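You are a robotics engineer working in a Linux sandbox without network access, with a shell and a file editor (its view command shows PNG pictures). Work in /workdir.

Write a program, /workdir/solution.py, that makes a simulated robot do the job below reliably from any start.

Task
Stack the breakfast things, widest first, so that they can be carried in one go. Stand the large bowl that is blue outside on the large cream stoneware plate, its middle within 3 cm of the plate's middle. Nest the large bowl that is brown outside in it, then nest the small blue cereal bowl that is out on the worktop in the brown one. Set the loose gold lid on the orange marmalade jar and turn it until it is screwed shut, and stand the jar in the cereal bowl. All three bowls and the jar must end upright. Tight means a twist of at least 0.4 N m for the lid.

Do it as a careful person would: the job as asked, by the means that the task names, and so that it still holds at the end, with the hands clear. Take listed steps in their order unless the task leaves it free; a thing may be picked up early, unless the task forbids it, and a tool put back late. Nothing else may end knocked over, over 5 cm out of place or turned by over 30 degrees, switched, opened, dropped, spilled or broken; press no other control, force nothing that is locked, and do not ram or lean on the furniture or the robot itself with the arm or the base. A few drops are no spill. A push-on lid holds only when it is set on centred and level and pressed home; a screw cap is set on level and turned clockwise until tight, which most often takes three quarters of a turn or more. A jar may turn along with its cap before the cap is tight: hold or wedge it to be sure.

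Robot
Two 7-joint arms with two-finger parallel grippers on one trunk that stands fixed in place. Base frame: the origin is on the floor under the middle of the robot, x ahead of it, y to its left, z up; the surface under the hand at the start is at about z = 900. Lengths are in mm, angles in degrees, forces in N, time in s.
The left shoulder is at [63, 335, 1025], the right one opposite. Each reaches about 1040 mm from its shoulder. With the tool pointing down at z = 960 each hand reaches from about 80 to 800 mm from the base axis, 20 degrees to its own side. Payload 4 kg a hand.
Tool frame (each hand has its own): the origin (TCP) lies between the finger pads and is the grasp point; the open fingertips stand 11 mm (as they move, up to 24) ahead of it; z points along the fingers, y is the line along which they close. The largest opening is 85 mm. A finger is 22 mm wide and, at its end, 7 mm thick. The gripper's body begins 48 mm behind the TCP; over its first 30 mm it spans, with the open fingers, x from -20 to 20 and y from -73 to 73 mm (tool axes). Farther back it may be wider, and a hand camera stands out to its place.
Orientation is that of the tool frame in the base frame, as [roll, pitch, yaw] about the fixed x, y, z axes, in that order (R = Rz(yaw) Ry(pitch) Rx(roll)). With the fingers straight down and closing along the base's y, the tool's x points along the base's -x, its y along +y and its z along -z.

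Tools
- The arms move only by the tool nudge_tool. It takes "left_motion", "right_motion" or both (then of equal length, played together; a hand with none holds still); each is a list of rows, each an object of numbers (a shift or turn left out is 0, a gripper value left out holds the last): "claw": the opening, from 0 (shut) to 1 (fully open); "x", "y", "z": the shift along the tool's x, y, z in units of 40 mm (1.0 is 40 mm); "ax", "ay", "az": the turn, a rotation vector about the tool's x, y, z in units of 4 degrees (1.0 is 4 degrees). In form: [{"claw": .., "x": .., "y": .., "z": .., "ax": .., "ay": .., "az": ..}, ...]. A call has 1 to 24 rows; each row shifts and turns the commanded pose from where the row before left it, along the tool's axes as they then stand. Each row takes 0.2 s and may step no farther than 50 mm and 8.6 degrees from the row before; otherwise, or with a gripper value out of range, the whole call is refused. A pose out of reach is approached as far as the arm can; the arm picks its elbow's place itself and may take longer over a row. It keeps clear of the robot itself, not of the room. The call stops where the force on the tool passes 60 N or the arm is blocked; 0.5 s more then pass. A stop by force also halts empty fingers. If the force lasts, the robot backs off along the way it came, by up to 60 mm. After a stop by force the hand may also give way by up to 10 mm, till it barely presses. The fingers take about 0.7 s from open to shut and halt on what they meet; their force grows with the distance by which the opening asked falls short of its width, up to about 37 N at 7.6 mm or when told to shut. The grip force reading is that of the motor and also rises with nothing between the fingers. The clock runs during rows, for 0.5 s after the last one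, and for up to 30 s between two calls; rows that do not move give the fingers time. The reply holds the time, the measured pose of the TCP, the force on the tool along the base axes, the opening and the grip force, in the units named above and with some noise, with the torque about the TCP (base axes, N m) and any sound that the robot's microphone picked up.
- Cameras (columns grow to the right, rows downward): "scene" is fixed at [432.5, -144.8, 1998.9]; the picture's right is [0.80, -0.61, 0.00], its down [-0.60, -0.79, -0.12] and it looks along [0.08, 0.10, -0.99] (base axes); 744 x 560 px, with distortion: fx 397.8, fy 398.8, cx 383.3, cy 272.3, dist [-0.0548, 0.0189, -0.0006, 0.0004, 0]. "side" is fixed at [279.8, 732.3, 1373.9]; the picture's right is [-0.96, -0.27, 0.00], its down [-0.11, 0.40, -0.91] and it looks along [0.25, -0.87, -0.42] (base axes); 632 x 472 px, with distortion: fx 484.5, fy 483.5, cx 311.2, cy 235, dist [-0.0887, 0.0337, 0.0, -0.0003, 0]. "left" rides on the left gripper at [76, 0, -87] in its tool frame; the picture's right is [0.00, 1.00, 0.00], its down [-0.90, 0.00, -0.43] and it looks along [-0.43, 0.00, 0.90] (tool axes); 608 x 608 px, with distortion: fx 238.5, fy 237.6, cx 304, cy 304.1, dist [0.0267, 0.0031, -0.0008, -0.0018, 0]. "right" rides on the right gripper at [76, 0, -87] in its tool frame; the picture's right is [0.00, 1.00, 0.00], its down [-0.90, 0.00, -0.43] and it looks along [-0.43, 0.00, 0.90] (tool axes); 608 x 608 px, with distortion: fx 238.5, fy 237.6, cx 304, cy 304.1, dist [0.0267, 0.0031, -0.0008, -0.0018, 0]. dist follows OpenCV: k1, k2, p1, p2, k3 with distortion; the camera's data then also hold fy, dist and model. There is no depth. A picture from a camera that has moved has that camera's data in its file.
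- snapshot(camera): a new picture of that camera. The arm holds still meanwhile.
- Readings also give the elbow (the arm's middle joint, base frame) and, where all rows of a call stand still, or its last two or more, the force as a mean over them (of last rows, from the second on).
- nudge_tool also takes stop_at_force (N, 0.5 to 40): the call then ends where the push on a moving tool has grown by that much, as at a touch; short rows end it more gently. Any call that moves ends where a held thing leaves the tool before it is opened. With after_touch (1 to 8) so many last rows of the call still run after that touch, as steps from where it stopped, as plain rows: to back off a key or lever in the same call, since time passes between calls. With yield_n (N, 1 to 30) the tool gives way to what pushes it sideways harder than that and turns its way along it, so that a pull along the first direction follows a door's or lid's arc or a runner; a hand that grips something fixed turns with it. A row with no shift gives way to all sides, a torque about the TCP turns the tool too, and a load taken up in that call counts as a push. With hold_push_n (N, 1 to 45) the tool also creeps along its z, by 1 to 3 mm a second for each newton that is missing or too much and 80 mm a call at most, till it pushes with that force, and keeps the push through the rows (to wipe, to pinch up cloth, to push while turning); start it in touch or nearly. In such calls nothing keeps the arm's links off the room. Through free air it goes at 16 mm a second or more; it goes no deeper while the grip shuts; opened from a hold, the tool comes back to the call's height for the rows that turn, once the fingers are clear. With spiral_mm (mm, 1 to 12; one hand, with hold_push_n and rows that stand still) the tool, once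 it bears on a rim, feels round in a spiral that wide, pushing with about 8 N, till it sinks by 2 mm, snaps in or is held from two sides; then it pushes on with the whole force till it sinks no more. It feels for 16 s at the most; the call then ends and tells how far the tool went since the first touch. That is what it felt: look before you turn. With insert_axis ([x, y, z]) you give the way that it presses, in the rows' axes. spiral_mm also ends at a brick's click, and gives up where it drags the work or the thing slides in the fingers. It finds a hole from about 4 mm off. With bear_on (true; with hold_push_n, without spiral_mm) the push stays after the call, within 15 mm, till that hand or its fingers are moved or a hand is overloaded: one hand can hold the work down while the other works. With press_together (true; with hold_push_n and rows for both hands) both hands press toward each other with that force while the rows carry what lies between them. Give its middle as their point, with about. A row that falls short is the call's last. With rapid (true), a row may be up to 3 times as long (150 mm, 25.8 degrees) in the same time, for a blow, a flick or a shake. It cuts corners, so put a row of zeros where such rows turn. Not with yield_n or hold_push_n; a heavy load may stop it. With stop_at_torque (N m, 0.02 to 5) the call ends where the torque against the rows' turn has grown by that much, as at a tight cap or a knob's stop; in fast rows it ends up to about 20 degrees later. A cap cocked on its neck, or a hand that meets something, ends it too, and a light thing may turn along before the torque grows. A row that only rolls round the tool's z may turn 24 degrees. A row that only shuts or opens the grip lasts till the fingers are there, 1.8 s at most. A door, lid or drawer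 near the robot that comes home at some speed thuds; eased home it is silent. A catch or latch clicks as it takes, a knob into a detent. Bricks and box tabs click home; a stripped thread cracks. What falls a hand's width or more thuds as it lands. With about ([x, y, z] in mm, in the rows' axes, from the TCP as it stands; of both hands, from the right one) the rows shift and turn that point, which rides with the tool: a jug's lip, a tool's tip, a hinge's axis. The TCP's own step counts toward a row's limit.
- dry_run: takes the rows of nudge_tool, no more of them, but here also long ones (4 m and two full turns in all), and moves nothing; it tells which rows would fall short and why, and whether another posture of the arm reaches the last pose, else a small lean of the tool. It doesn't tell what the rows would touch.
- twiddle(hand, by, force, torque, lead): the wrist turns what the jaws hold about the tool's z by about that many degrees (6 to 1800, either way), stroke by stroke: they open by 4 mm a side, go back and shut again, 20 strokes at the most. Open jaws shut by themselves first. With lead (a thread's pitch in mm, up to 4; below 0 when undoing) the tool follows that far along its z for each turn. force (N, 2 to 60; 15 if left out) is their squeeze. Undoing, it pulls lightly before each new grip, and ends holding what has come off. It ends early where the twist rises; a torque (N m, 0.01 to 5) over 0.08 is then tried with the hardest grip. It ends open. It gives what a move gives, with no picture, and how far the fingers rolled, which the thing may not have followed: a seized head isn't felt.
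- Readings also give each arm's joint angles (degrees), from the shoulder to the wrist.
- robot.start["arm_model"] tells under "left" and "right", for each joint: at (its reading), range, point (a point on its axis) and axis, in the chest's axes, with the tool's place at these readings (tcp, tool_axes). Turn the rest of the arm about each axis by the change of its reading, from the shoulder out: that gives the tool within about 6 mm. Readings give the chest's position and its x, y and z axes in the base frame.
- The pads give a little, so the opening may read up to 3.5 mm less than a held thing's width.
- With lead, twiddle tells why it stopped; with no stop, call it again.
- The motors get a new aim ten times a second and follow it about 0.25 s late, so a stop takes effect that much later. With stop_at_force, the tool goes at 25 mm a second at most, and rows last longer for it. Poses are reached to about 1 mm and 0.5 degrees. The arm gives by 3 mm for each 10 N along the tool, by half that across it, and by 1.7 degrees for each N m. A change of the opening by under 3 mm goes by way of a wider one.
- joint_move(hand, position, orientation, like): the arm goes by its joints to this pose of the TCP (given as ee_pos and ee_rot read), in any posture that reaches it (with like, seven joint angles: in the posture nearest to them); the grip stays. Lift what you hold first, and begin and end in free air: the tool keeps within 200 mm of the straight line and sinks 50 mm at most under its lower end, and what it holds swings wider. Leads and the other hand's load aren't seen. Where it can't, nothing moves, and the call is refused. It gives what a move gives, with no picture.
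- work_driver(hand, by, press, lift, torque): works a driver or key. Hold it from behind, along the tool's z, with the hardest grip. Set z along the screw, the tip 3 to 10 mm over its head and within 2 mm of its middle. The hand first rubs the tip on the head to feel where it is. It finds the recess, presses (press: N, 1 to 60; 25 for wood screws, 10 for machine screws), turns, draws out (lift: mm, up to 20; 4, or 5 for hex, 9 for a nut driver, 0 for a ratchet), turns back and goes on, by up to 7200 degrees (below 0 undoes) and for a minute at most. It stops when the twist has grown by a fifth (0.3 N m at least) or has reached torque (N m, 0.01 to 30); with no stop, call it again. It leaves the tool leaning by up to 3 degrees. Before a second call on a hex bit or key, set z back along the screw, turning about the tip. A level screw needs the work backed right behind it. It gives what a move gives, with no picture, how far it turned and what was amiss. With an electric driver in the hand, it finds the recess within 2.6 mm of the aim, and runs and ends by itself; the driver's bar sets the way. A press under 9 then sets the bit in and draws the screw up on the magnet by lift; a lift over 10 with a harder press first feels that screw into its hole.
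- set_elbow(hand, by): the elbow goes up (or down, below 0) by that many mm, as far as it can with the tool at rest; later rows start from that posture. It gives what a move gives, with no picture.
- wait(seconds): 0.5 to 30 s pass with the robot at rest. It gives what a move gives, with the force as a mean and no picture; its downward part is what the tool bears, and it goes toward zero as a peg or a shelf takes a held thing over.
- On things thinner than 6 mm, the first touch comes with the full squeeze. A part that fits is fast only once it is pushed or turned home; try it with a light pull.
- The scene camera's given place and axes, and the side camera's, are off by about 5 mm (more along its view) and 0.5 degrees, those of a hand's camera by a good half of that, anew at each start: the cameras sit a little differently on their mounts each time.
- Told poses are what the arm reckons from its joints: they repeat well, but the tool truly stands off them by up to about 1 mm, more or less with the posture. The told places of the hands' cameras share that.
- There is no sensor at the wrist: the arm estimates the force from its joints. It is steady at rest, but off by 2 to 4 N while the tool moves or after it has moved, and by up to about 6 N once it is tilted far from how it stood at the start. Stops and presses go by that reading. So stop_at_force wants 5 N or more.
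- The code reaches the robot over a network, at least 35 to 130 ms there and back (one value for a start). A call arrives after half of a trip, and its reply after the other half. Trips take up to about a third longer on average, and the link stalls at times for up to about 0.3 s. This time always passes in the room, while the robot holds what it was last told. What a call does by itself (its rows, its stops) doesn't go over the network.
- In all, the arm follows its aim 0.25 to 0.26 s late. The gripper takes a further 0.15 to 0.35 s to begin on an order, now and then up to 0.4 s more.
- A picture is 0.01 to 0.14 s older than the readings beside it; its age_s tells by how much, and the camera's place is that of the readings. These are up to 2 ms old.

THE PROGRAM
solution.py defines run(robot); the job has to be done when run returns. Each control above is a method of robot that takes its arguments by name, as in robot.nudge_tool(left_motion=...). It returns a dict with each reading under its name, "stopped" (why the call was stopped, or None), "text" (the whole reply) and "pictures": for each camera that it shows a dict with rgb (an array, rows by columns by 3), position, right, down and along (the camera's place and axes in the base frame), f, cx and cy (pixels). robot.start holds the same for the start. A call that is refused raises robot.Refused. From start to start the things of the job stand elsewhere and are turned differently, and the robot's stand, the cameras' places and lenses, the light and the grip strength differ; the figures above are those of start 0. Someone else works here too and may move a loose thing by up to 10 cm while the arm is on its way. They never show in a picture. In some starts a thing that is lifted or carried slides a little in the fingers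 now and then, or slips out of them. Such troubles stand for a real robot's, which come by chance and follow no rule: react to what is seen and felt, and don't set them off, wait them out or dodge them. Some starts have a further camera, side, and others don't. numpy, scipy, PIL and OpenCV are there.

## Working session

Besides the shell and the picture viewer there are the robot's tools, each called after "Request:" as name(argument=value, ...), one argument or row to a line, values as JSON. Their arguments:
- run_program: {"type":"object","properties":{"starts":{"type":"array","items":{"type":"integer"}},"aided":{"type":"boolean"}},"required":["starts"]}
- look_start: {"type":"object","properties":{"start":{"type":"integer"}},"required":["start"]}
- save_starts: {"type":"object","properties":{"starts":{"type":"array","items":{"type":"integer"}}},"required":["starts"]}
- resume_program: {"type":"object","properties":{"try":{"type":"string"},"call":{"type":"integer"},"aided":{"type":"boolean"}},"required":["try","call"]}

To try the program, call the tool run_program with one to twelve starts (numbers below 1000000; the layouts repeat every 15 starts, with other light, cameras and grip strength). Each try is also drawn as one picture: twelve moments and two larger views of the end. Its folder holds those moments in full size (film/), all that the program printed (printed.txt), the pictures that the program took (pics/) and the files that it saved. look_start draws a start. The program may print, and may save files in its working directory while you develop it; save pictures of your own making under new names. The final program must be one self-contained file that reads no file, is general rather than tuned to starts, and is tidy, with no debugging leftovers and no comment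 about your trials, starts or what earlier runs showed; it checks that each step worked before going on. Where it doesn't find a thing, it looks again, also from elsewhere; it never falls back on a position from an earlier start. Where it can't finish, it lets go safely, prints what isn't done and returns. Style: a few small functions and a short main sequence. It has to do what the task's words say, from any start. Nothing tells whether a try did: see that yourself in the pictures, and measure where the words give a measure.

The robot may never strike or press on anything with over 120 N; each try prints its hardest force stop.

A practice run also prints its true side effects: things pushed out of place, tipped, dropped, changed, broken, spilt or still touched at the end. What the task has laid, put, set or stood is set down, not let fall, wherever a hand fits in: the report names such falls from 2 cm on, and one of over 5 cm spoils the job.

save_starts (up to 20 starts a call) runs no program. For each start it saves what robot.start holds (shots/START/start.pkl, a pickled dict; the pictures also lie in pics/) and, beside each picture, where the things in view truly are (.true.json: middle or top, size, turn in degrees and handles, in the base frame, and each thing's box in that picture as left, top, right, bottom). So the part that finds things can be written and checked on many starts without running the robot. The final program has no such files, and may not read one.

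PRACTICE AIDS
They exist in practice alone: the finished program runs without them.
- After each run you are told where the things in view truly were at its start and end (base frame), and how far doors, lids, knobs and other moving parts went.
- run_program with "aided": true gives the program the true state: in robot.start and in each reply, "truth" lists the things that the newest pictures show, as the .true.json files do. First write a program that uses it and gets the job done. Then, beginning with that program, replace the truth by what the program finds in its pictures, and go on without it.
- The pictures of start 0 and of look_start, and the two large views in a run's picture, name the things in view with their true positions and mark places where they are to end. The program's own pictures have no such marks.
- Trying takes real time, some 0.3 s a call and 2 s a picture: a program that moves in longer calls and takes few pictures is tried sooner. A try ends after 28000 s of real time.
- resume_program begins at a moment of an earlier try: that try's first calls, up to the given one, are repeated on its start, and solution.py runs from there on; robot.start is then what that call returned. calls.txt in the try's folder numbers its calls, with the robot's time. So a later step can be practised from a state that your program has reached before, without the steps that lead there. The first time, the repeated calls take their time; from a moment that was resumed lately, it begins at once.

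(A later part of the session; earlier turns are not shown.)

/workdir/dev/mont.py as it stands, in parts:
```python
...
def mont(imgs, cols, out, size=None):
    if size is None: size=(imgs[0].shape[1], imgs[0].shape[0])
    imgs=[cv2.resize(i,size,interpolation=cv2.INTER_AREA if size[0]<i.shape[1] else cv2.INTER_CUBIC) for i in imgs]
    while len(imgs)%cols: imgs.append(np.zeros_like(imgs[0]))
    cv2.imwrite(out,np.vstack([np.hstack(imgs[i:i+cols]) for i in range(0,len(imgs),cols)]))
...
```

View /workdir/tmp/a.png

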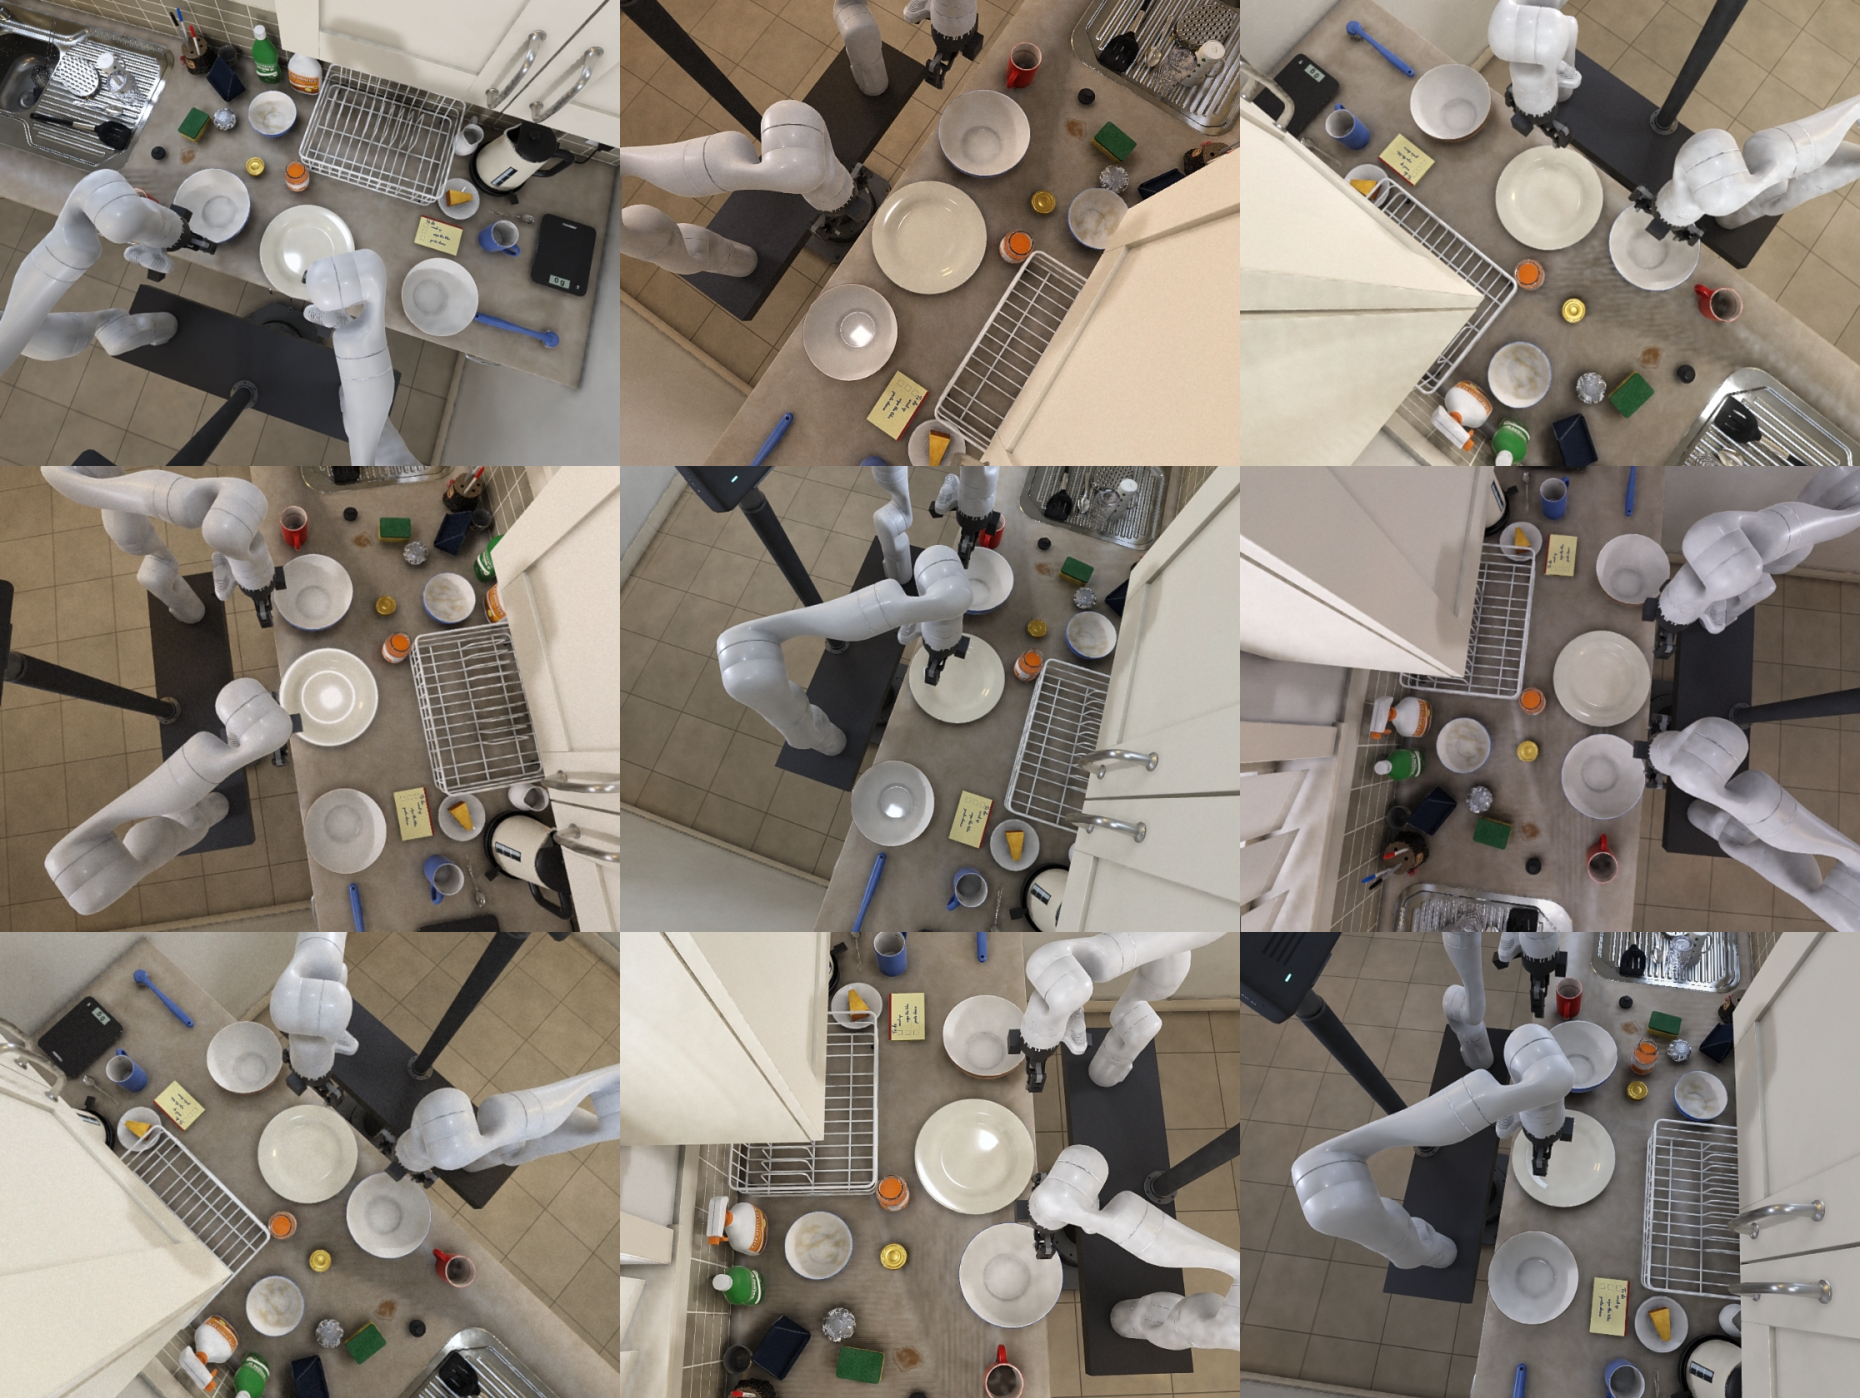

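View /workdir/tmp/b.png

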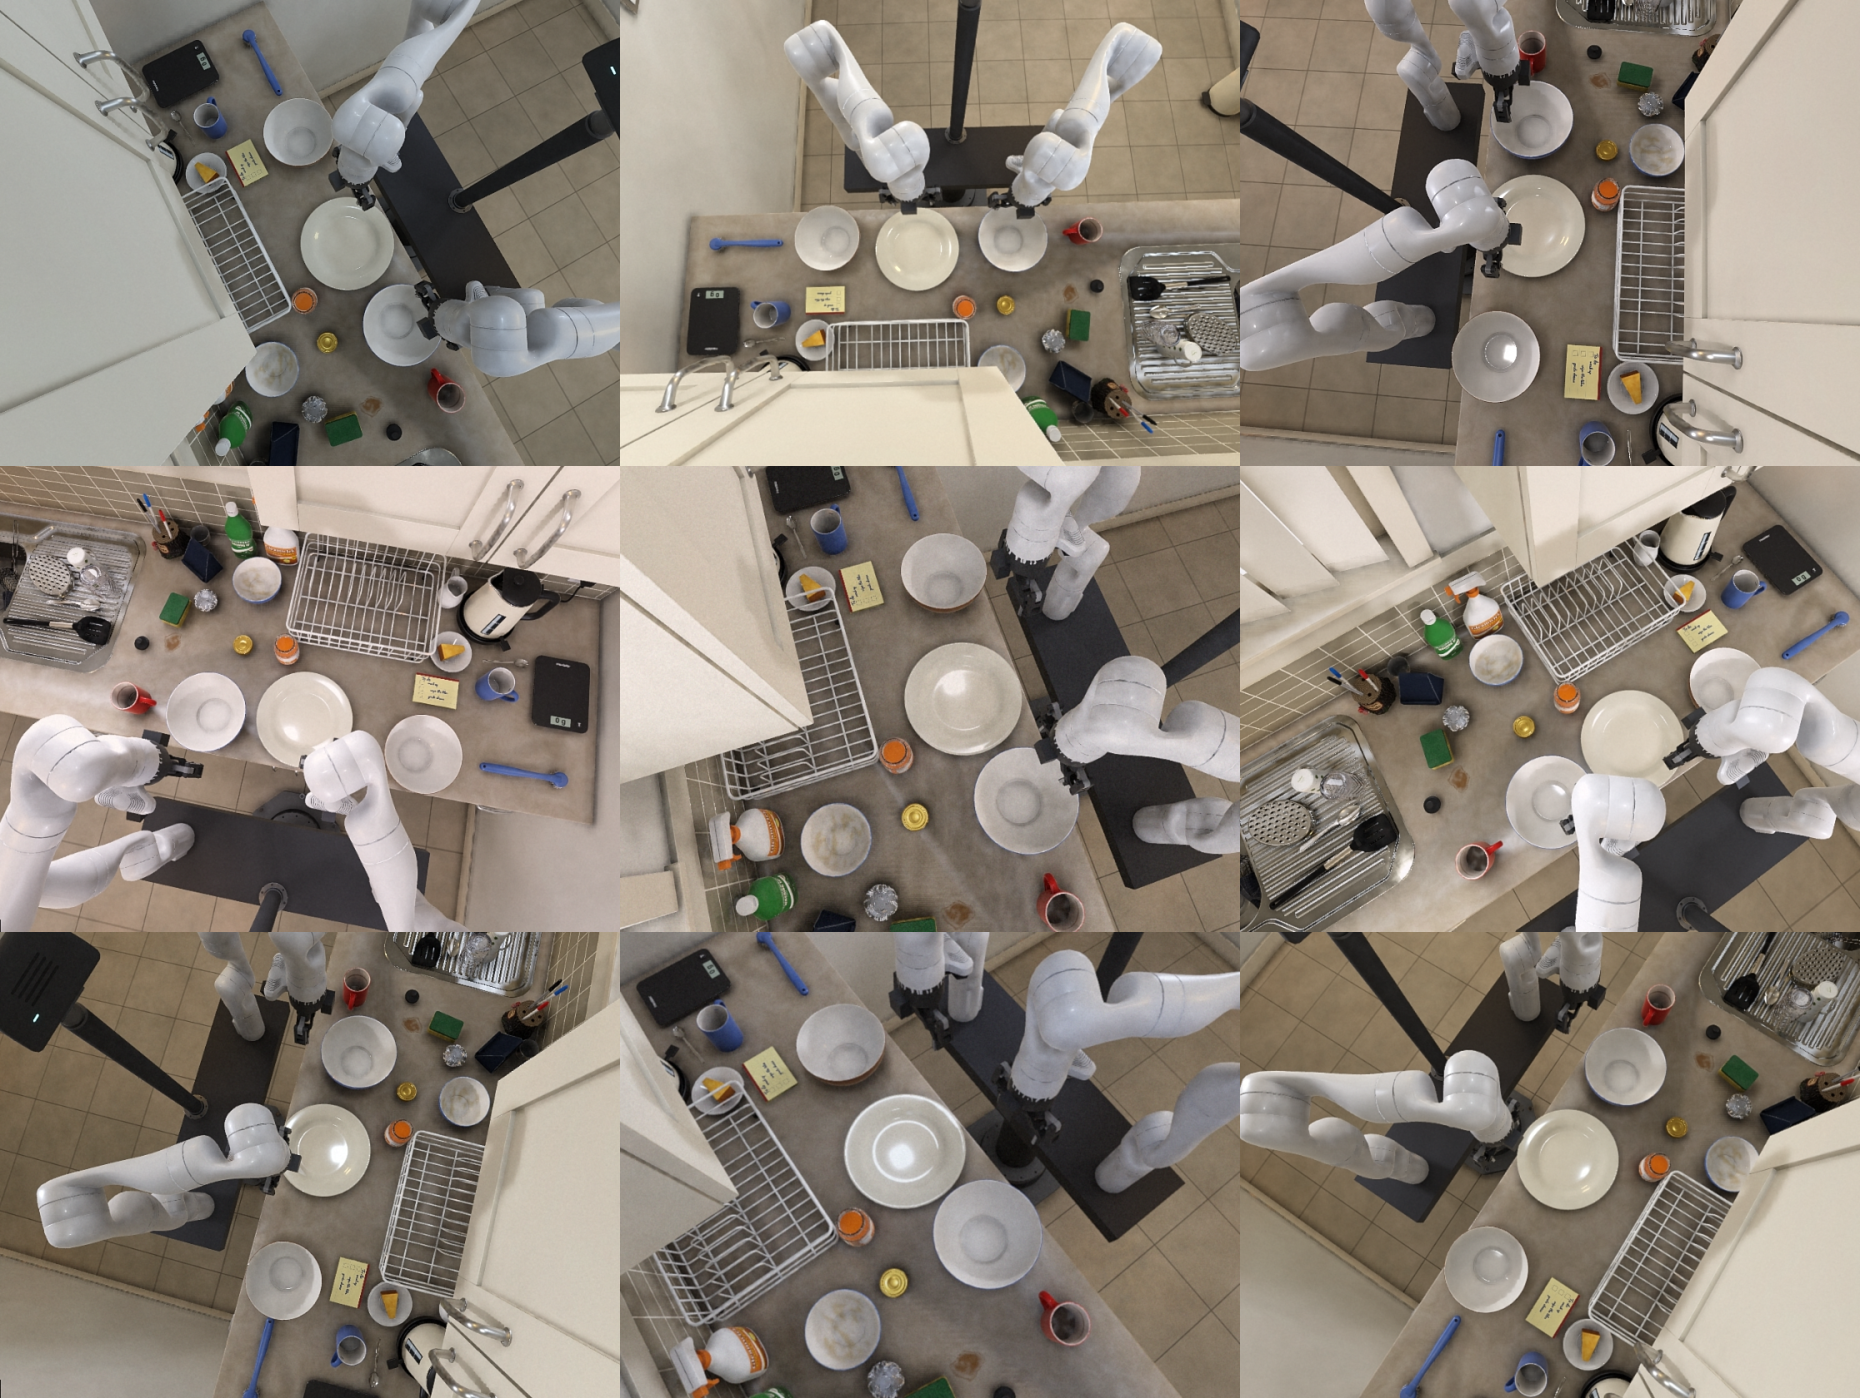

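View /workdir/tmp/c.png

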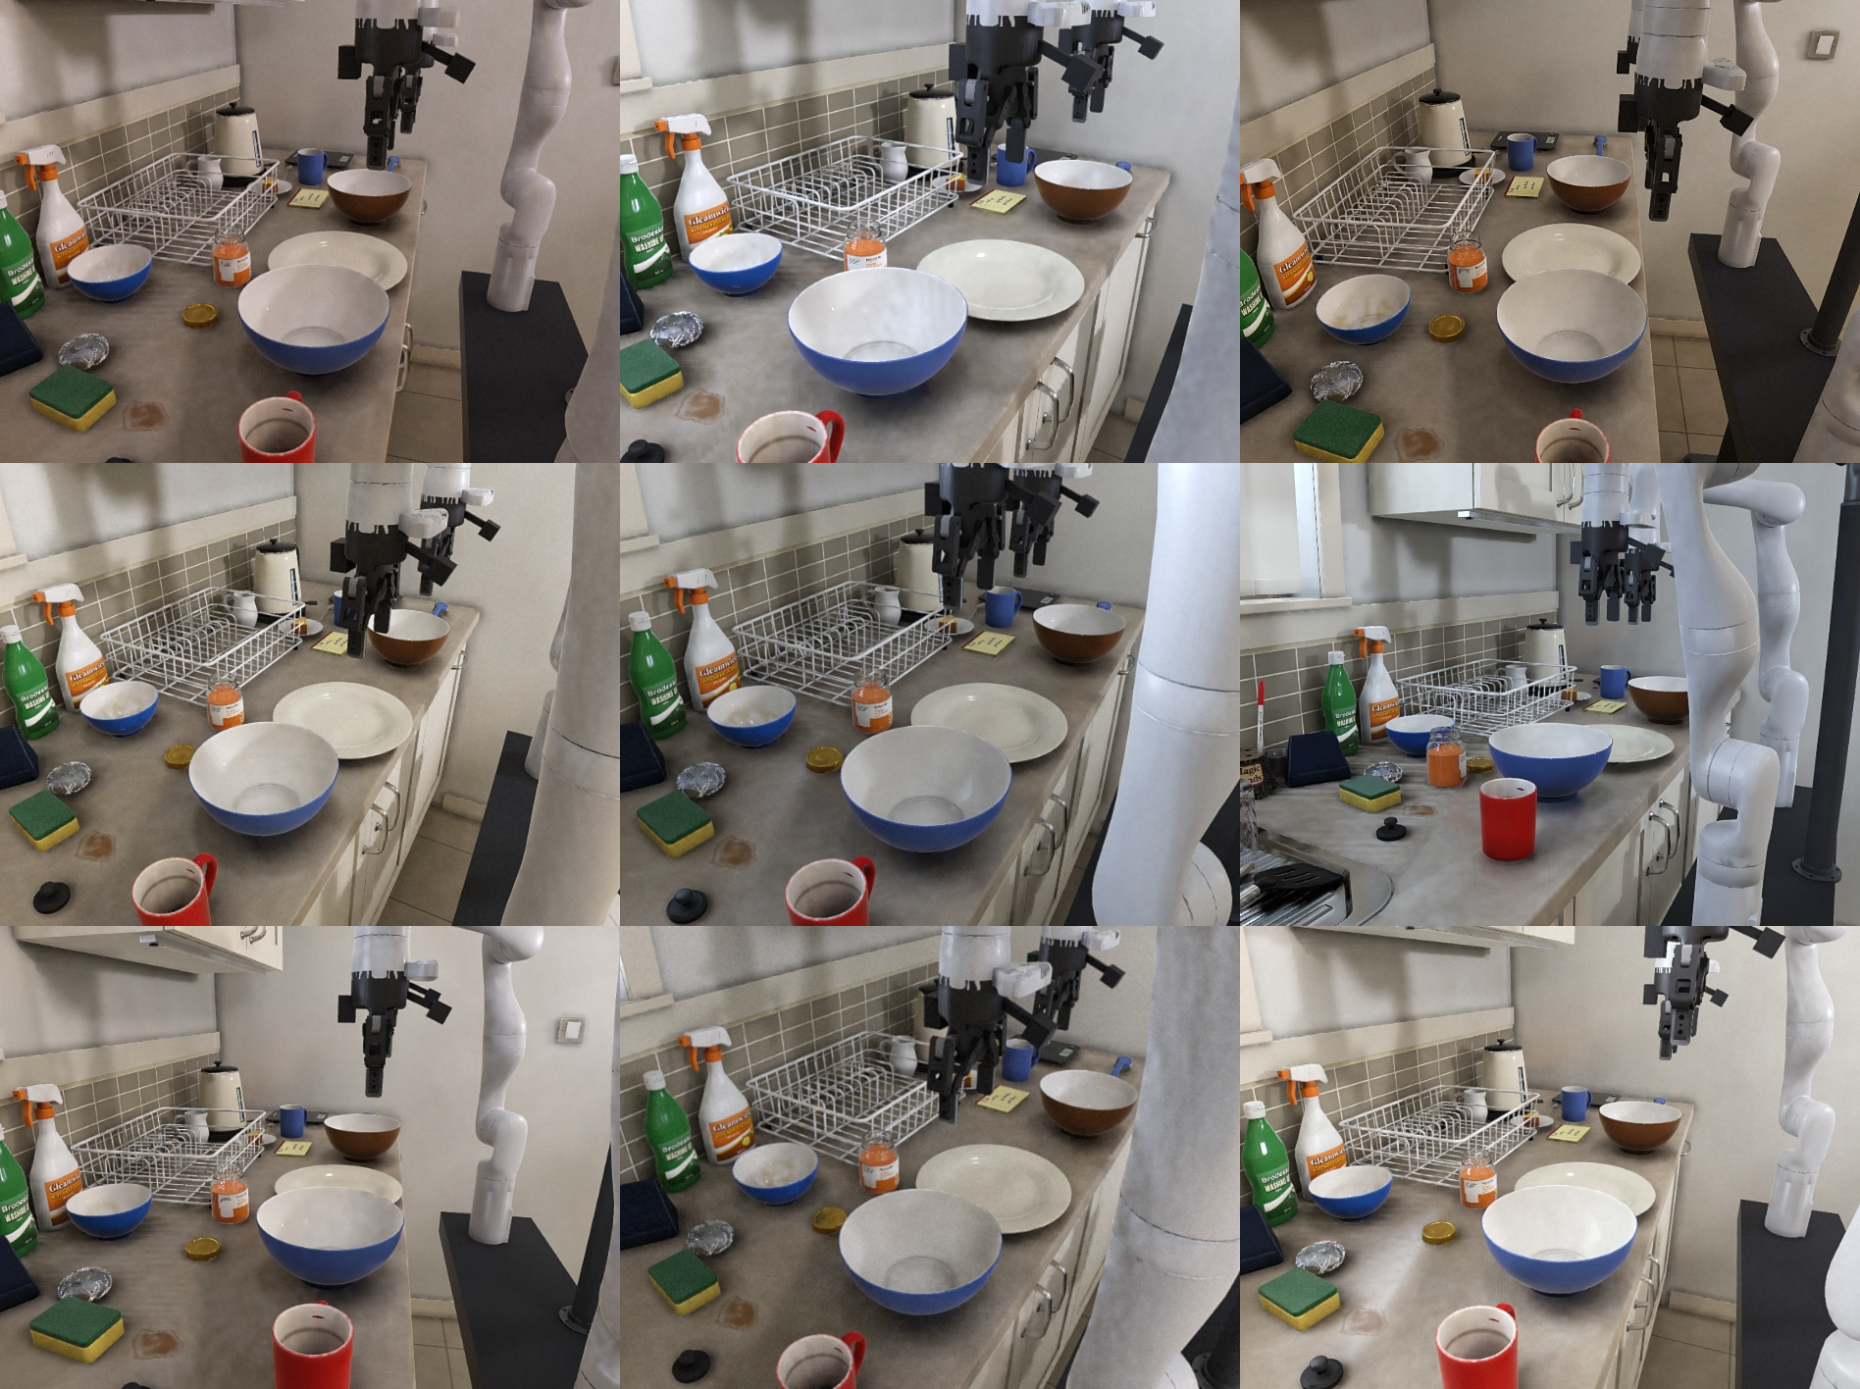

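```bash
cd /workdir && cat > dev/util.py <<'EOF'
import pickle, json, glob, cv2, numpy as np
def load(s): return pickle.load(open(f'/workdir/shots/{s}/start.pkl','rb'))
def name_of(o):
    if 'centre' not in o: return None
    n=o['name']
    if n=='serving bowl': return 'blue' if max(o['size'][:2])>215 else 'brown'
    return {'large stoneware plate':'plate','cereal bowl':'cereal','orange marmalade jar':'jar','lid':'lid'}.get(n,n)
def truth(s):
    T={}
    for f in glob.glob(f'/workdir/shots/{s}/pics/*.true.json'):
        for o in json.load(open(f))['things']:
            if name_of(o): T[name_of(o)]=np.array(o['centre'])
    return T
def project(pic,P):
    P=np.asarray(P,float)
    d=P-np.array(pic['position'])
    z=d@np.array(pic['along']); x=d@np.array(pic['right'])/z; y=d@np.array(pic['down'])/z
    k1,k2,p1,p2,k3=pic['dist']; r=x*x+y*y; g=1+r*(k1+r*(k2+r*k3))
    return np.stack([pic['f']*(x*g+2*p1*x*y+p2*(r+2*x*x))+pic['cx'],pic['fy']*(y*g+p1*(r+2*y*y)+2*p2*x*y)+pic['cy']],-1)
def circ(c,r,z,n=90):
    a=np.linspace(0,2*np.pi,n,endpoint=False)
    return np.stack([c[0]+r*np.cos(a),c[1]+r*np.sin(a),np.full(n,z)],1)
def crop(pic,P,half,out=450,curves=()):
    u,v=project(pic,P); k=out/(2*half)
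    M=np.array([[k,0,out/2-k*u],[0,k,out/2-k*v]])
    im=cv2.warpAffine(np.ascontiguousarray(pic['rgb'][...,::-1]),M,(out,out),flags=cv2.INTER_CUBIC)
    for C in curves:
        for q in project(pic,C):
            q=M@[q[0],q[1],1]
            if abs(q).max()<5000: cv2.circle(im,(int(round(q[0])),int(round(q[1]))),1,(0,255,0),-1)
    return im
def readpic(png):
    p=json.load(open(png[:-4]+'.json')); p['rgb']=cv2.imread(png)[...,::-1].copy()
    for k in('position','right','down','along','dist'): p[k]=np.array(p[k],float)
    return p
EOF
cat > tmp/t.py <<'EOF'
import sys; sys.path.insert(0,'dev')
from util import *; from mont import mont
ims=[]
for s in (9,13):
    d=load(s);T=truth(s);p=d['pictures']['side']; print(p['position'])
    for n,h in (('blue',100),('brown',55),('cereal',60),('jar',50)):
        ims.append(crop(p,T[n],h))
mont(ims,4,'tmp/a.png')
for s in range(15):
    T=truth(s); m=T['mug'][:2]-[400,382]
    print(s,m,{k:(v[:2]-m).astype(int).tolist() for k,v in sorted(T.items()) if k not in('mug','notepad')})
EOF
python3 tmp/t.py
```

```text
[ -42.2 1098.1 1291.1]
[ 256.9  801.4 1319.8]
0 [0. 0.] {'blue': [420, 170], 'brown': [420, -380], 'cereal': [821, 100], 'jar': [630, -10], 'lid': [630, 130], 'plate': [440, -100]}
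1 [ 0. 50.] {'blue': [457, 181], 'brown': [411, -491], 'cereal': [793, 124], 'jar': [630, -10], 'lid': [630, 130], 'plate': [427, -110]}
2 [ 50. 100.] {'blue': [420, 170], 'brown': [420, -380], 'cereal': [758, 150], 'jar': [630, -10], 'lid': [630, 130], 'plate': [440, -100]}
3 [-50.   0.] {'blue': [390, 183], 'brown': [414, -439], 'cereal': [825, 120], 'jar': [630, -10], 'lid': [630, 130], 'plate': [440, -100]}
4 [50. 50.] {'blue': [420, 170], 'brown': [400, -465], 'cereal': [800, 104], 'jar': [630, -10], 'lid': [630, 130], 'plate': [418, -113]}
5 [-50.  50.] {'blue': [409, 184], 'brown': [389, -491], 'cereal': [780, 131], 'jar': [630, -10], 'lid': [630, 130], 'plate': [440, -100]}
6 [ 0. 50.] {'blue': [420, 170], 'brown': [387, -403], 'cereal': [801, 130], 'jar': [630, -10], 'lid': [630, 130], 'plate': [440, -100]}
7 [ 0. 50.] {'blue': [420, 170], 'brown': [375, -397], 'cereal': [788, 119], 'jar': [630, -10], 'lid': [630, 130], 'plate': [440, -100]}
8 [ 0. 50.] {'blue': [377, 182], 'brown': [405, -369], 'cereal': [790, 108], 'jar': [630, -10], 'lid': [630, 130], 'plate': [440, -100]}
9 [-50.  50.] {'blue': [448, 175], 'brown': [404, -423], 'cereal': [798, 107], 'jar': [641, 224], 'lid': [630, 130], 'plate': [440, -100]}
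10 [-50.  50.] {'blue': [420, 170], 'brown': [417, -447], 'cereal': [795, 113], 'jar': [630, -10], 'lid': [630, 130], 'plate': [440, -100]}
11 [0. 0.] {'blue': [415, 149], 'brown': [399, -437], 'cereal': [821, 94], 'jar': [630, -10], 'lid': [630, 130], 'plate': [433, -158]}
12 [-50.  50.] {'blue': [420, 170], 'brown': [384, -435], 'cereal': [759, 118], 'jar': [630, -10], 'lid': [630, 130], 'plate': [440, -100]}
13 [ 50. 100.] {'blue': [400, 162], 'brown': [396, -433], 'cereal': [825, 120], 'jar': [630, -10], 'plate': [440, -100]}
14 [0. 0.] {'blue': [396, 170], 'brown': [394, -396], 'cereal': [799, 126], 'jar': [630, -10], 'lid': [630, 130], 'plate': [440, -100]}
```

View /workdir/tmp/a.png

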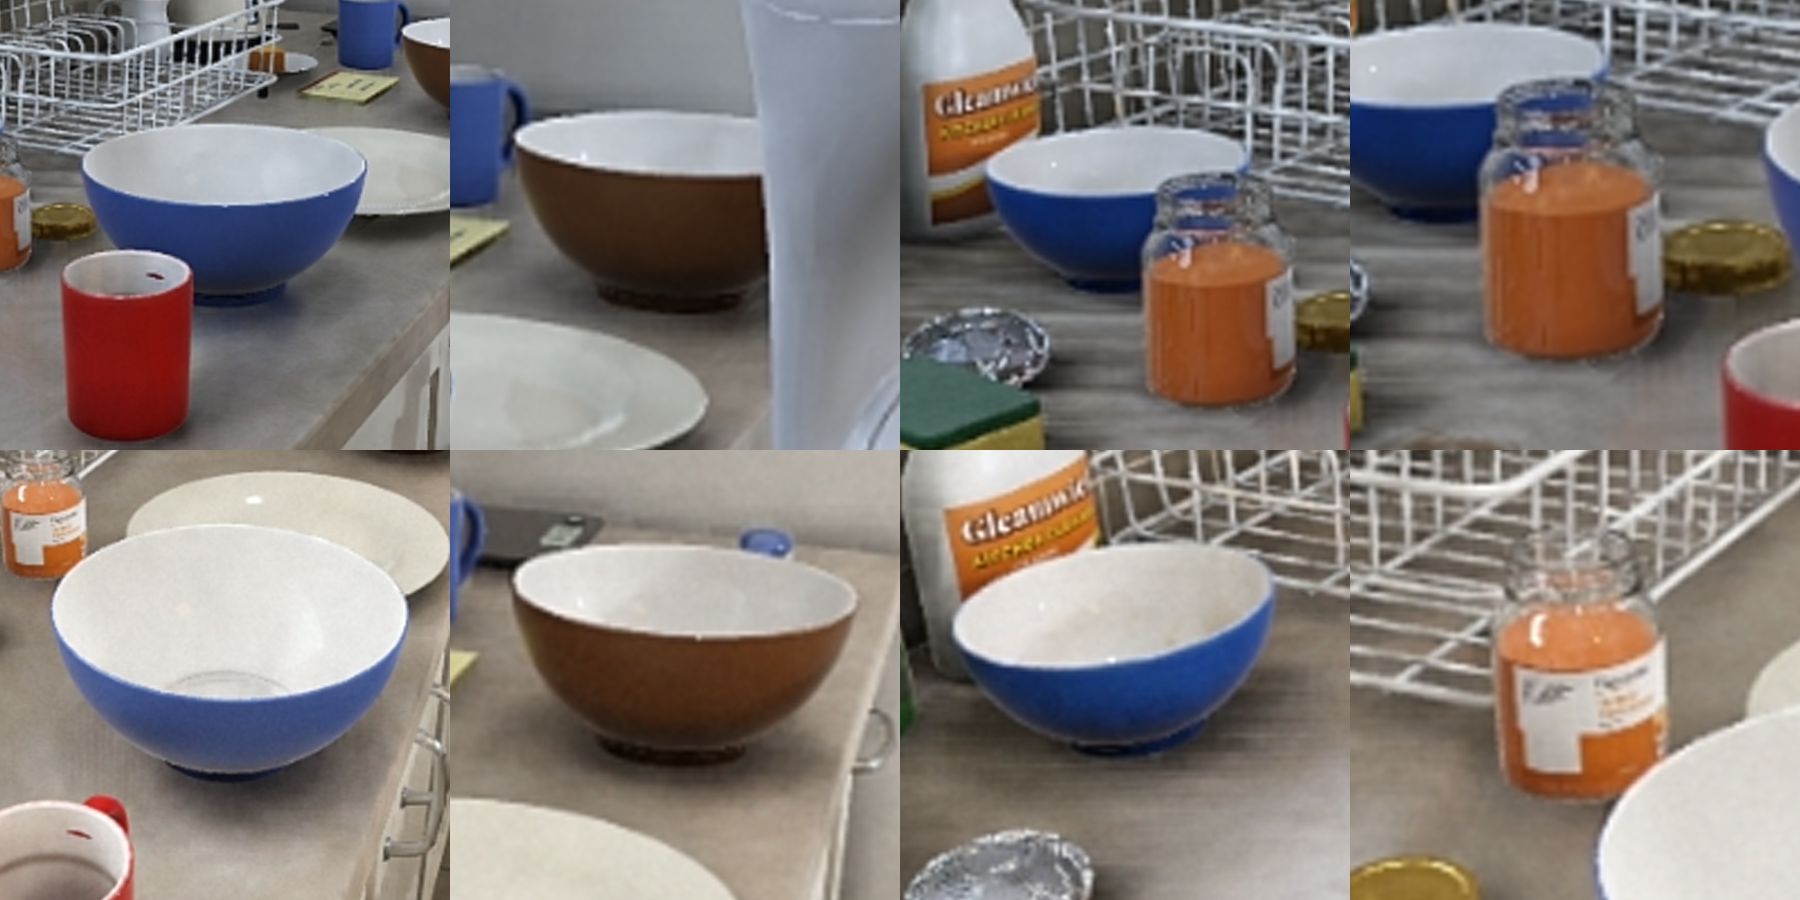

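```bash
cd /workdir && cat > tmp/t.py <<'EOF'
import sys; sys.path.insert(0,'dev')
from util import *; from mont import mont
from scipy import ndimage as ni
for name,R,H,cams in (('blue',109,100,[(s,'side') for s in (0,1,2,4,5,11,12,13)]),('cereal',74.5,68,[(s,'side') for s in (0,1,4,5,11,12,13)])):
  rows=[]
  for s,cam in cams:
    d=load(s);T=truth(s);p=d['pictures'][cam]
    im=p['rgb'].astype(float); b=(im[...,2]-im[...,0])/(im.sum(2)+30)
    c=T[name]
    out=[]
    for z in range(10,H,8):
        best=0
        for r in np.arange(20,R+8,0.5):
            uv=project(p,circ(c,r,900+z,180))
            rim=project(p,circ(c,R+5,900+H,180)).astype(np.float32)
            ins=np.array([cv2.pointPolygonTest(rim,(float(a),float(b_)),True)>-3 for a,b_ in uv])
            v=ni.map_coordinates(b,[uv[:,1],uv[:,0]],order=1)>0.03
            if (~(v|ins)).sum()>22: break
            best=r
        out.append(best)
    rows.append(out)
  print(name,dict(zip(range(10,H,8),np.median(rows,0).tolist())))
EOF
python3 tmp/t.py
```

```text
blue {10: 52.25, 18: 60.0, 26: 69.25, 34: 78.0, 42: 85.0, 50: 91.0, 58: 97.0, 66: 101.5, 74: 105.75, 82: 110.25, 90: 114.5, 98: 116.5}
cereal {10: 39.5, 18: 48.5, 26: 55.0, 34: 61.5, 42: 68.0, 50: 73.5, 58: 79.5, 66: 82.0}
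```

```bash
cd /workdir && cat > dev/core0.py <<'EOF'
import numpy as np, cv2, json, pickle
from scipy.spatial.transform import Rotation as Rot

UP = np.array([0., 0., 1.])
DOWN = Rot.from_euler('x', 180, degrees=True)

def way(deg):
    return np.array([np.cos(np.radians(deg)), np.sin(np.radians(deg)), 0.])

def pose(pos, heading, lean=0., toward=0.):
    """x, y, z, heading of the camera side, and the lean of the wrist as a rotation vector."""
    return np.r_[pos, heading, lean * way(toward + 90)[:2]]

def frame(p):
    return Rot.from_rotvec([p[4], p[5], 0], degrees=True) * Rot.from_euler('z', p[3], degrees=True) * DOWN

def shifted(p, d):
    return p + np.r_[d, 0, 0, 0]

class Hand:
    def __init__(self, robot, side):
        self.robot, self.side = robot, side
        self.sign = 1 if side == 'left' else -1
        j = robot.start[side + '_joint angles']
        self.pose = pose([0, 0, 0], -self.sign * (j[0] - j[2] + j[6]))
        self.read(robot.start)

    def read(self, r):
        self.reply = r
        R = Rot.from_euler('xyz', r[self.side + '_ee_rot'], degrees=True)
        lean = Rot.align_vectors([R.apply(-UP)], [UP])[0]
        h = (lean.inv() * R * DOWN).as_rotvec(degrees=True)[2]
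        h = self.pose[3] + (h - self.pose[3] + 180) % 360 - 180
        self.pose = np.r_[r[self.side + '_ee_pos'], h, lean.as_rotvec(degrees=True)[:2]]
        self.force = np.array(r[self.side + '_contact_force'])
        self.torque = np.array(r[self.side + '_torque'])
        self.opening = r[self.side + '_opening']
        return r

    def play(self, rows, **kw):
        for i in range(0, len(rows), 24):
            r = self.read(self.robot.nudge_tool(**{self.side + '_motion': rows[i:i + 24]}, **kw))
            if r['stopped']:
                break
        return r['stopped']

    def rows(self, goals, step=40., turn=8.):
        path = [self.pose]
        for g in goals:
            a = path[-1]
            n = int(np.ceil(max(np.linalg.norm(g[:3] - a[:3]) / step, np.linalg.norm(g[3:] - a[3:]) / turn, 1)))
            path += [a + (g - a) * k / n for k in range(1, n + 1)]
        rows = []
        for a, b in zip(path, path[1:]):
            v = np.r_[frame(a).inv().apply(b[:3] - a[:3]) / 40, (frame(a).inv() * frame(b)).as_rotvec(degrees=True) / 4]
            rows.append(dict(zip(('x', 'y', 'z', 'ax', 'ay', 'az'), v.tolist())))
        return rows

    def move(self, *goals, step=40., turn=8., opening=None, **kw):
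        rows = self.rows(goals, step, turn)
        if opening is not None:
            rows[0]['claw'] = opening / 85
        s = self.play(rows, **kw)
        self.log('move', 'err', np.round(self.pose - goals[-1], 1).tolist())
        return s

    def grip(self, opening):
        self.play([{'claw': opening / 85}, {}, {}])
        self.log('grip %.0f' % opening)

    def still(self, n=3):
        self.play([{}] * n); self.log('still')

    def log(self, *a):
        r = self.reply
        extra = [l for l in r['text'].split('\n') if not l.startswith(('left_', 'right_', 'chest', 'time_s', 'truth'))]
        print(r['time_s'], self.side[0], *a, 'p', np.round(self.pose, 1).tolist(), 'F', self.force.tolist(), 'T', self.torque.tolist(), 'o', self.opening, r[self.side + '_finger_force'], 'j', np.round(r[self.side + '_joint angles']).astype(int).tolist(), r['stopped'] or '', ' '.join(extra)[:400], list(r.get('pictures') or ''))

def name_of(o):
    if 'centre' not in o: return None
    n = o['name']
    if n == 'serving bowl': return 'blue' if max(o['size'][:2]) > 215 else 'brown'
    return {'large stoneware plate': 'plate', 'cereal bowl': 'cereal', 'orange marmalade jar': 'jar', 'lid': 'lid'}.get(n, n)
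TR = {}
def upd(r, show=()):
    t = r.get('truth') or []
    if isinstance(t, dict): t = t['things']
    for o in t:
        if name_of(o):
            TR[name_of(o)] = np.array(o['centre'])
            if name_of(o) in show: print('   TRUE', name_of(o), o['centre'], 'yaw', o['yaw'], 'tilt', o['tilt'], o['foot_top_z'])
def snap(robot, cam, show=()):
    r = robot.snapshot(camera=cam); upd(r, show); return r
EOF
cat > dev/e1.py <<'EOF'

def rim_pose(c, top, R, az, head, lean, depth):
    return pose(np.r_[c[:2], top] + way(az) * (R - depth * np.sin(np.radians(lean))) - UP * depth * np.cos(np.radians(lean)), head, lean, az)

def bowl(robot, h, name, R, H, az, head, lean, depth, onto, rest, clear):
    c = TR[name]
    g = rim_pose(c, 900 + H, R, az, head, lean, depth)
    back = -frame(g).apply(UP)
    h.move(shifted(g, back * 60 + UP * 70), opening=40)
    snap(robot, h.side, [name])
    h.move(shifted(g, back * 50), step=25)
    snap(robot, h.side, [name])
    h.move(g, step=10, stop_at_force=8)
    h.still()
    h.grip(0)
    snap(robot, 'side', [name])
    h.move(shifted(g, UP * 20), step=5)
    h.still(); h.still()
    snap(robot, 'side', [name]); snap(robot, h.side)
    d = np.r_[TR[onto][:2] - TR[name][:2], 0]
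    h.move(shifted(g, UP * clear), shifted(g, d + UP * clear), step=25)
    h.still()
    snap(robot, 'side', [name]); snap(robot, h.side)
    h.move(shifted(g, d + UP * (rest + 25)), step=15)
    h.move(shifted(g, d + UP * (rest - 10)), step=3, stop_at_force=6)
    h.still()
    snap(robot, 'side', [name, onto])
    h.grip(18)
    snap(robot, 'side', [name, onto])
    h.move(shifted(h.pose, back * 50), shifted(h.pose, back * 50 + UP * 80), step=15)
    snap(robot, h.side, [name, onto])

def run(robot):
    upd(robot.start)
    L, Rr = Hand(robot, 'left'), Hand(robot, 'right')
    Rr.move(pose([300, -420, 1200], 90))
    bowl(robot, L, 'blue', 107, 100, 150, 60, 15, 8, 'plate', 6, 45)
    L.move(pose([330, 350, 1200], 60))
    bowl(robot, Rr, 'brown', 102, 100, -150, -60, 15, 0, 'blue', 20, 130)
    Rr.move(pose([300, -420, 1200], 0))
    bowl(robot, L, 'cereal', 73, 68, 165, 75, 18, 0, 'brown', 30, 150)
    L.move(pose([400, 250, 1200], 0))
    snap(robot, 'scene'); snap(robot, 'left'); snap(robot, 'right')
EOF
cat dev/core0.py dev/e1.py > solution.py
```

```text
(no output)
```

Request:
run_program(
  starts=[0],
  aided=true,
)

```text
start 0: the program ran to its end; ended at 127 s after 120 calls; force stops 0; side effects: none; picture: runs/002_start0/film.png
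truly, at the start (base frame, mm): serving bowl middle [420.0, 170.0, 950.0], turned -90.0 degrees; large stoneware plate middle [440.0, -100.0, 912.0], turned -90.0 degrees; serving bowl middle [420.0, -380.0, 950.0], turned -90.0 degrees; serving bowl top [420.0, 170.0, 908.0], turned -90.0 degrees; cereal bowl middle [821.0, 100.0, 934.0], turned -83.0 degrees; serving bowl brown top [420.0, -380.0, 908.0], turned -90.0 degrees; orange marmalade jar middle [630.0, -10.0, 951.0], turned -90.0 degrees; dirty bowl top [821.0, 100.0, 908.0], turned -83.0 degrees; mug middle [400.0, 382.0, 947.0], turned -90.0 degrees; lid middle [630.0, 130.0, 907.0], turned -90.0 degrees
truly, at the end (base frame, mm): serving bowl middle [420.0, 170.0, 950.0], turned -90.0 degrees; large stoneware plate middle [440.0, -100.0, 912.0], turned -90.0 degrees; serving bowl middle [419.0, 170.0, 972.0], turned -91.0 degrees; serving bowl top [420.0, 170.0, 908.0], turned -90.0 degrees; cereal bowl middle [821.0, 100.0, 934.0], turned -83.0 degrees; serving bowl brown top [419.0, 171.0, 930.0], turned -91.0 degrees; orange marmalade jar middle [630.0, -10.0, 951.0], turned -90.0 degrees; dirty bowl top [821.0, 100.0, 908.0], turned -83.0 degrees; mug middle [400.0, 382.0, 947.0], turned -90.0 degrees; sink plug middle [580.0, 445.0, 914.0], turned -90.0 degrees; notepad middle [597.0, -470.0, 904.0], turned -90.0 degrees
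truly, parts that move: top drawer slides from 0 (shut) to 575 (open) mm: 0 at the start, 0 to 0 on the way, 0 at the end
0, 968.0]
118.0 l move err [-96.6, 185.7, -20.5, -481.1, -3.8, 1.0] p [251.9, 374.6, 1002.5, -406.1, -8.5, -16.4] F [-1.3, 0.2, 1.9] T [0.03, 0.03, 0.07] o 0.0 29.4 j [-163, -58, -31, 133, -30, 118, -175]  left hand out of reach, approached as far as the arm can: row 1 (row 1: joint 6, 7 at its end (1 is at the shoulder); short by 3.0 mm and 8.0 degrees) left joints allow a turn about the tool's z of: [360.0, 0.0] []
120.4 l move err [-96.6, 185.7, 14.5, -481.1, -3.8, 1.0] p [251.9, 374.6, 1002.5, -406.1, -8.5, -16.4] F [-1.1, 0.7, 2.4] T [-0.03, 0.07, 0.03] o 0.0 30.0 j [-163, -58, -31, 133, -30, 118, -175]  left hand out of reach, approached as far as the arm can: row 1 (row 1: joint 6, 7 at its end (1 is at the shoulder); short by 3.0 mm and 7.0 degrees) left joints allow a turn about the tool's z of: [360.0, 0.0] []
121.6 l still p [251.9, 374.6, 1002.5, -406.1, -8.5, -16.4] F [-1.2, 0.5, 2.4] T [0.01, 0.07, 0.06] o 0.0 30.0 j [-163, -58, -31, 133, -30, 118, -175]  left joints allow a turn about the tool's z of: [360.0, 0.0] []
   TRUE brown [419.0, 170.0, 972.0] yaw -91.0 tilt 1 [920.0, 1025.0]
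   TRUE cereal [821.0, 100.0, 934.0] yaw -83.0 tilt 0 [900.0, 968.0]
123.2 l grip 18 p [251.9, 374.6, 1002.5, -406.1, -8.5, -16.4] F [-1.7, 0.6, 2.9] T [0.0, 0.0, 0.06] o 18.0 0.1 j [-163, -58, -31, 133, -30, 118, -175]  left joints allow a turn about the tool's z of: [360.0, 0.0] []
   TRUE brown [419.0, 170.0, 972.0] yaw -91.0 tilt 1 [920.0, 1025.0]
   TRUE cereal [821.0, 100.0, 934.0] yaw -83.0 tilt 0 [900.0, 968.0]
124.2 l move err [12.0, -3.2, -121.3, 0.0, 0.0, 0.0] p [249.0, 375.4, 1008.8, -406.1, -8.5, -16.4] F [-0.1, -0.1, 0.6] T [0.06, 0.1, -0.16] o 18.0 0.0 j [-162, -57, -30, 132, -30, 118, -175]  left hand out of reach, approached as far as the arm can: row 1 (row 1: joint 6, 7 at its end (1 is at the shoulder); short by 6.0 mm and 0.0 degrees) left joints allow a turn about the tool's z of: [360.0, 0.0] []
   TRUE brown [419.0, 170.0, 972.0] yaw -91.0 tilt 1 [920.0, 1025.0]
   TRUE cereal [821.0, 100.0, 934.0] yaw -83.0 tilt 0 [900.0, 968.0]
126.7 l move err [-153.1, 126.7, -192.2, -405.0, -8.4, -16.9] p [246.9, 376.7, 1007.8, -405.0, -8.4, -16.9] F [-0.6, 0.0, 1.3] T [0.14, 0.03, 0.02] o 18.0 0.1 j [-163, -56, -30, 133, -30, 117, -175]  left hand out of reach, approached as far as the arm can: row 1 (row 1: joint 6, 7 at its end (1 is at the shoulder); short by 5.0 mm and 8.0 degrees) left joints allow a turn about the tool's z of: [360.0, 0.0] []
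```

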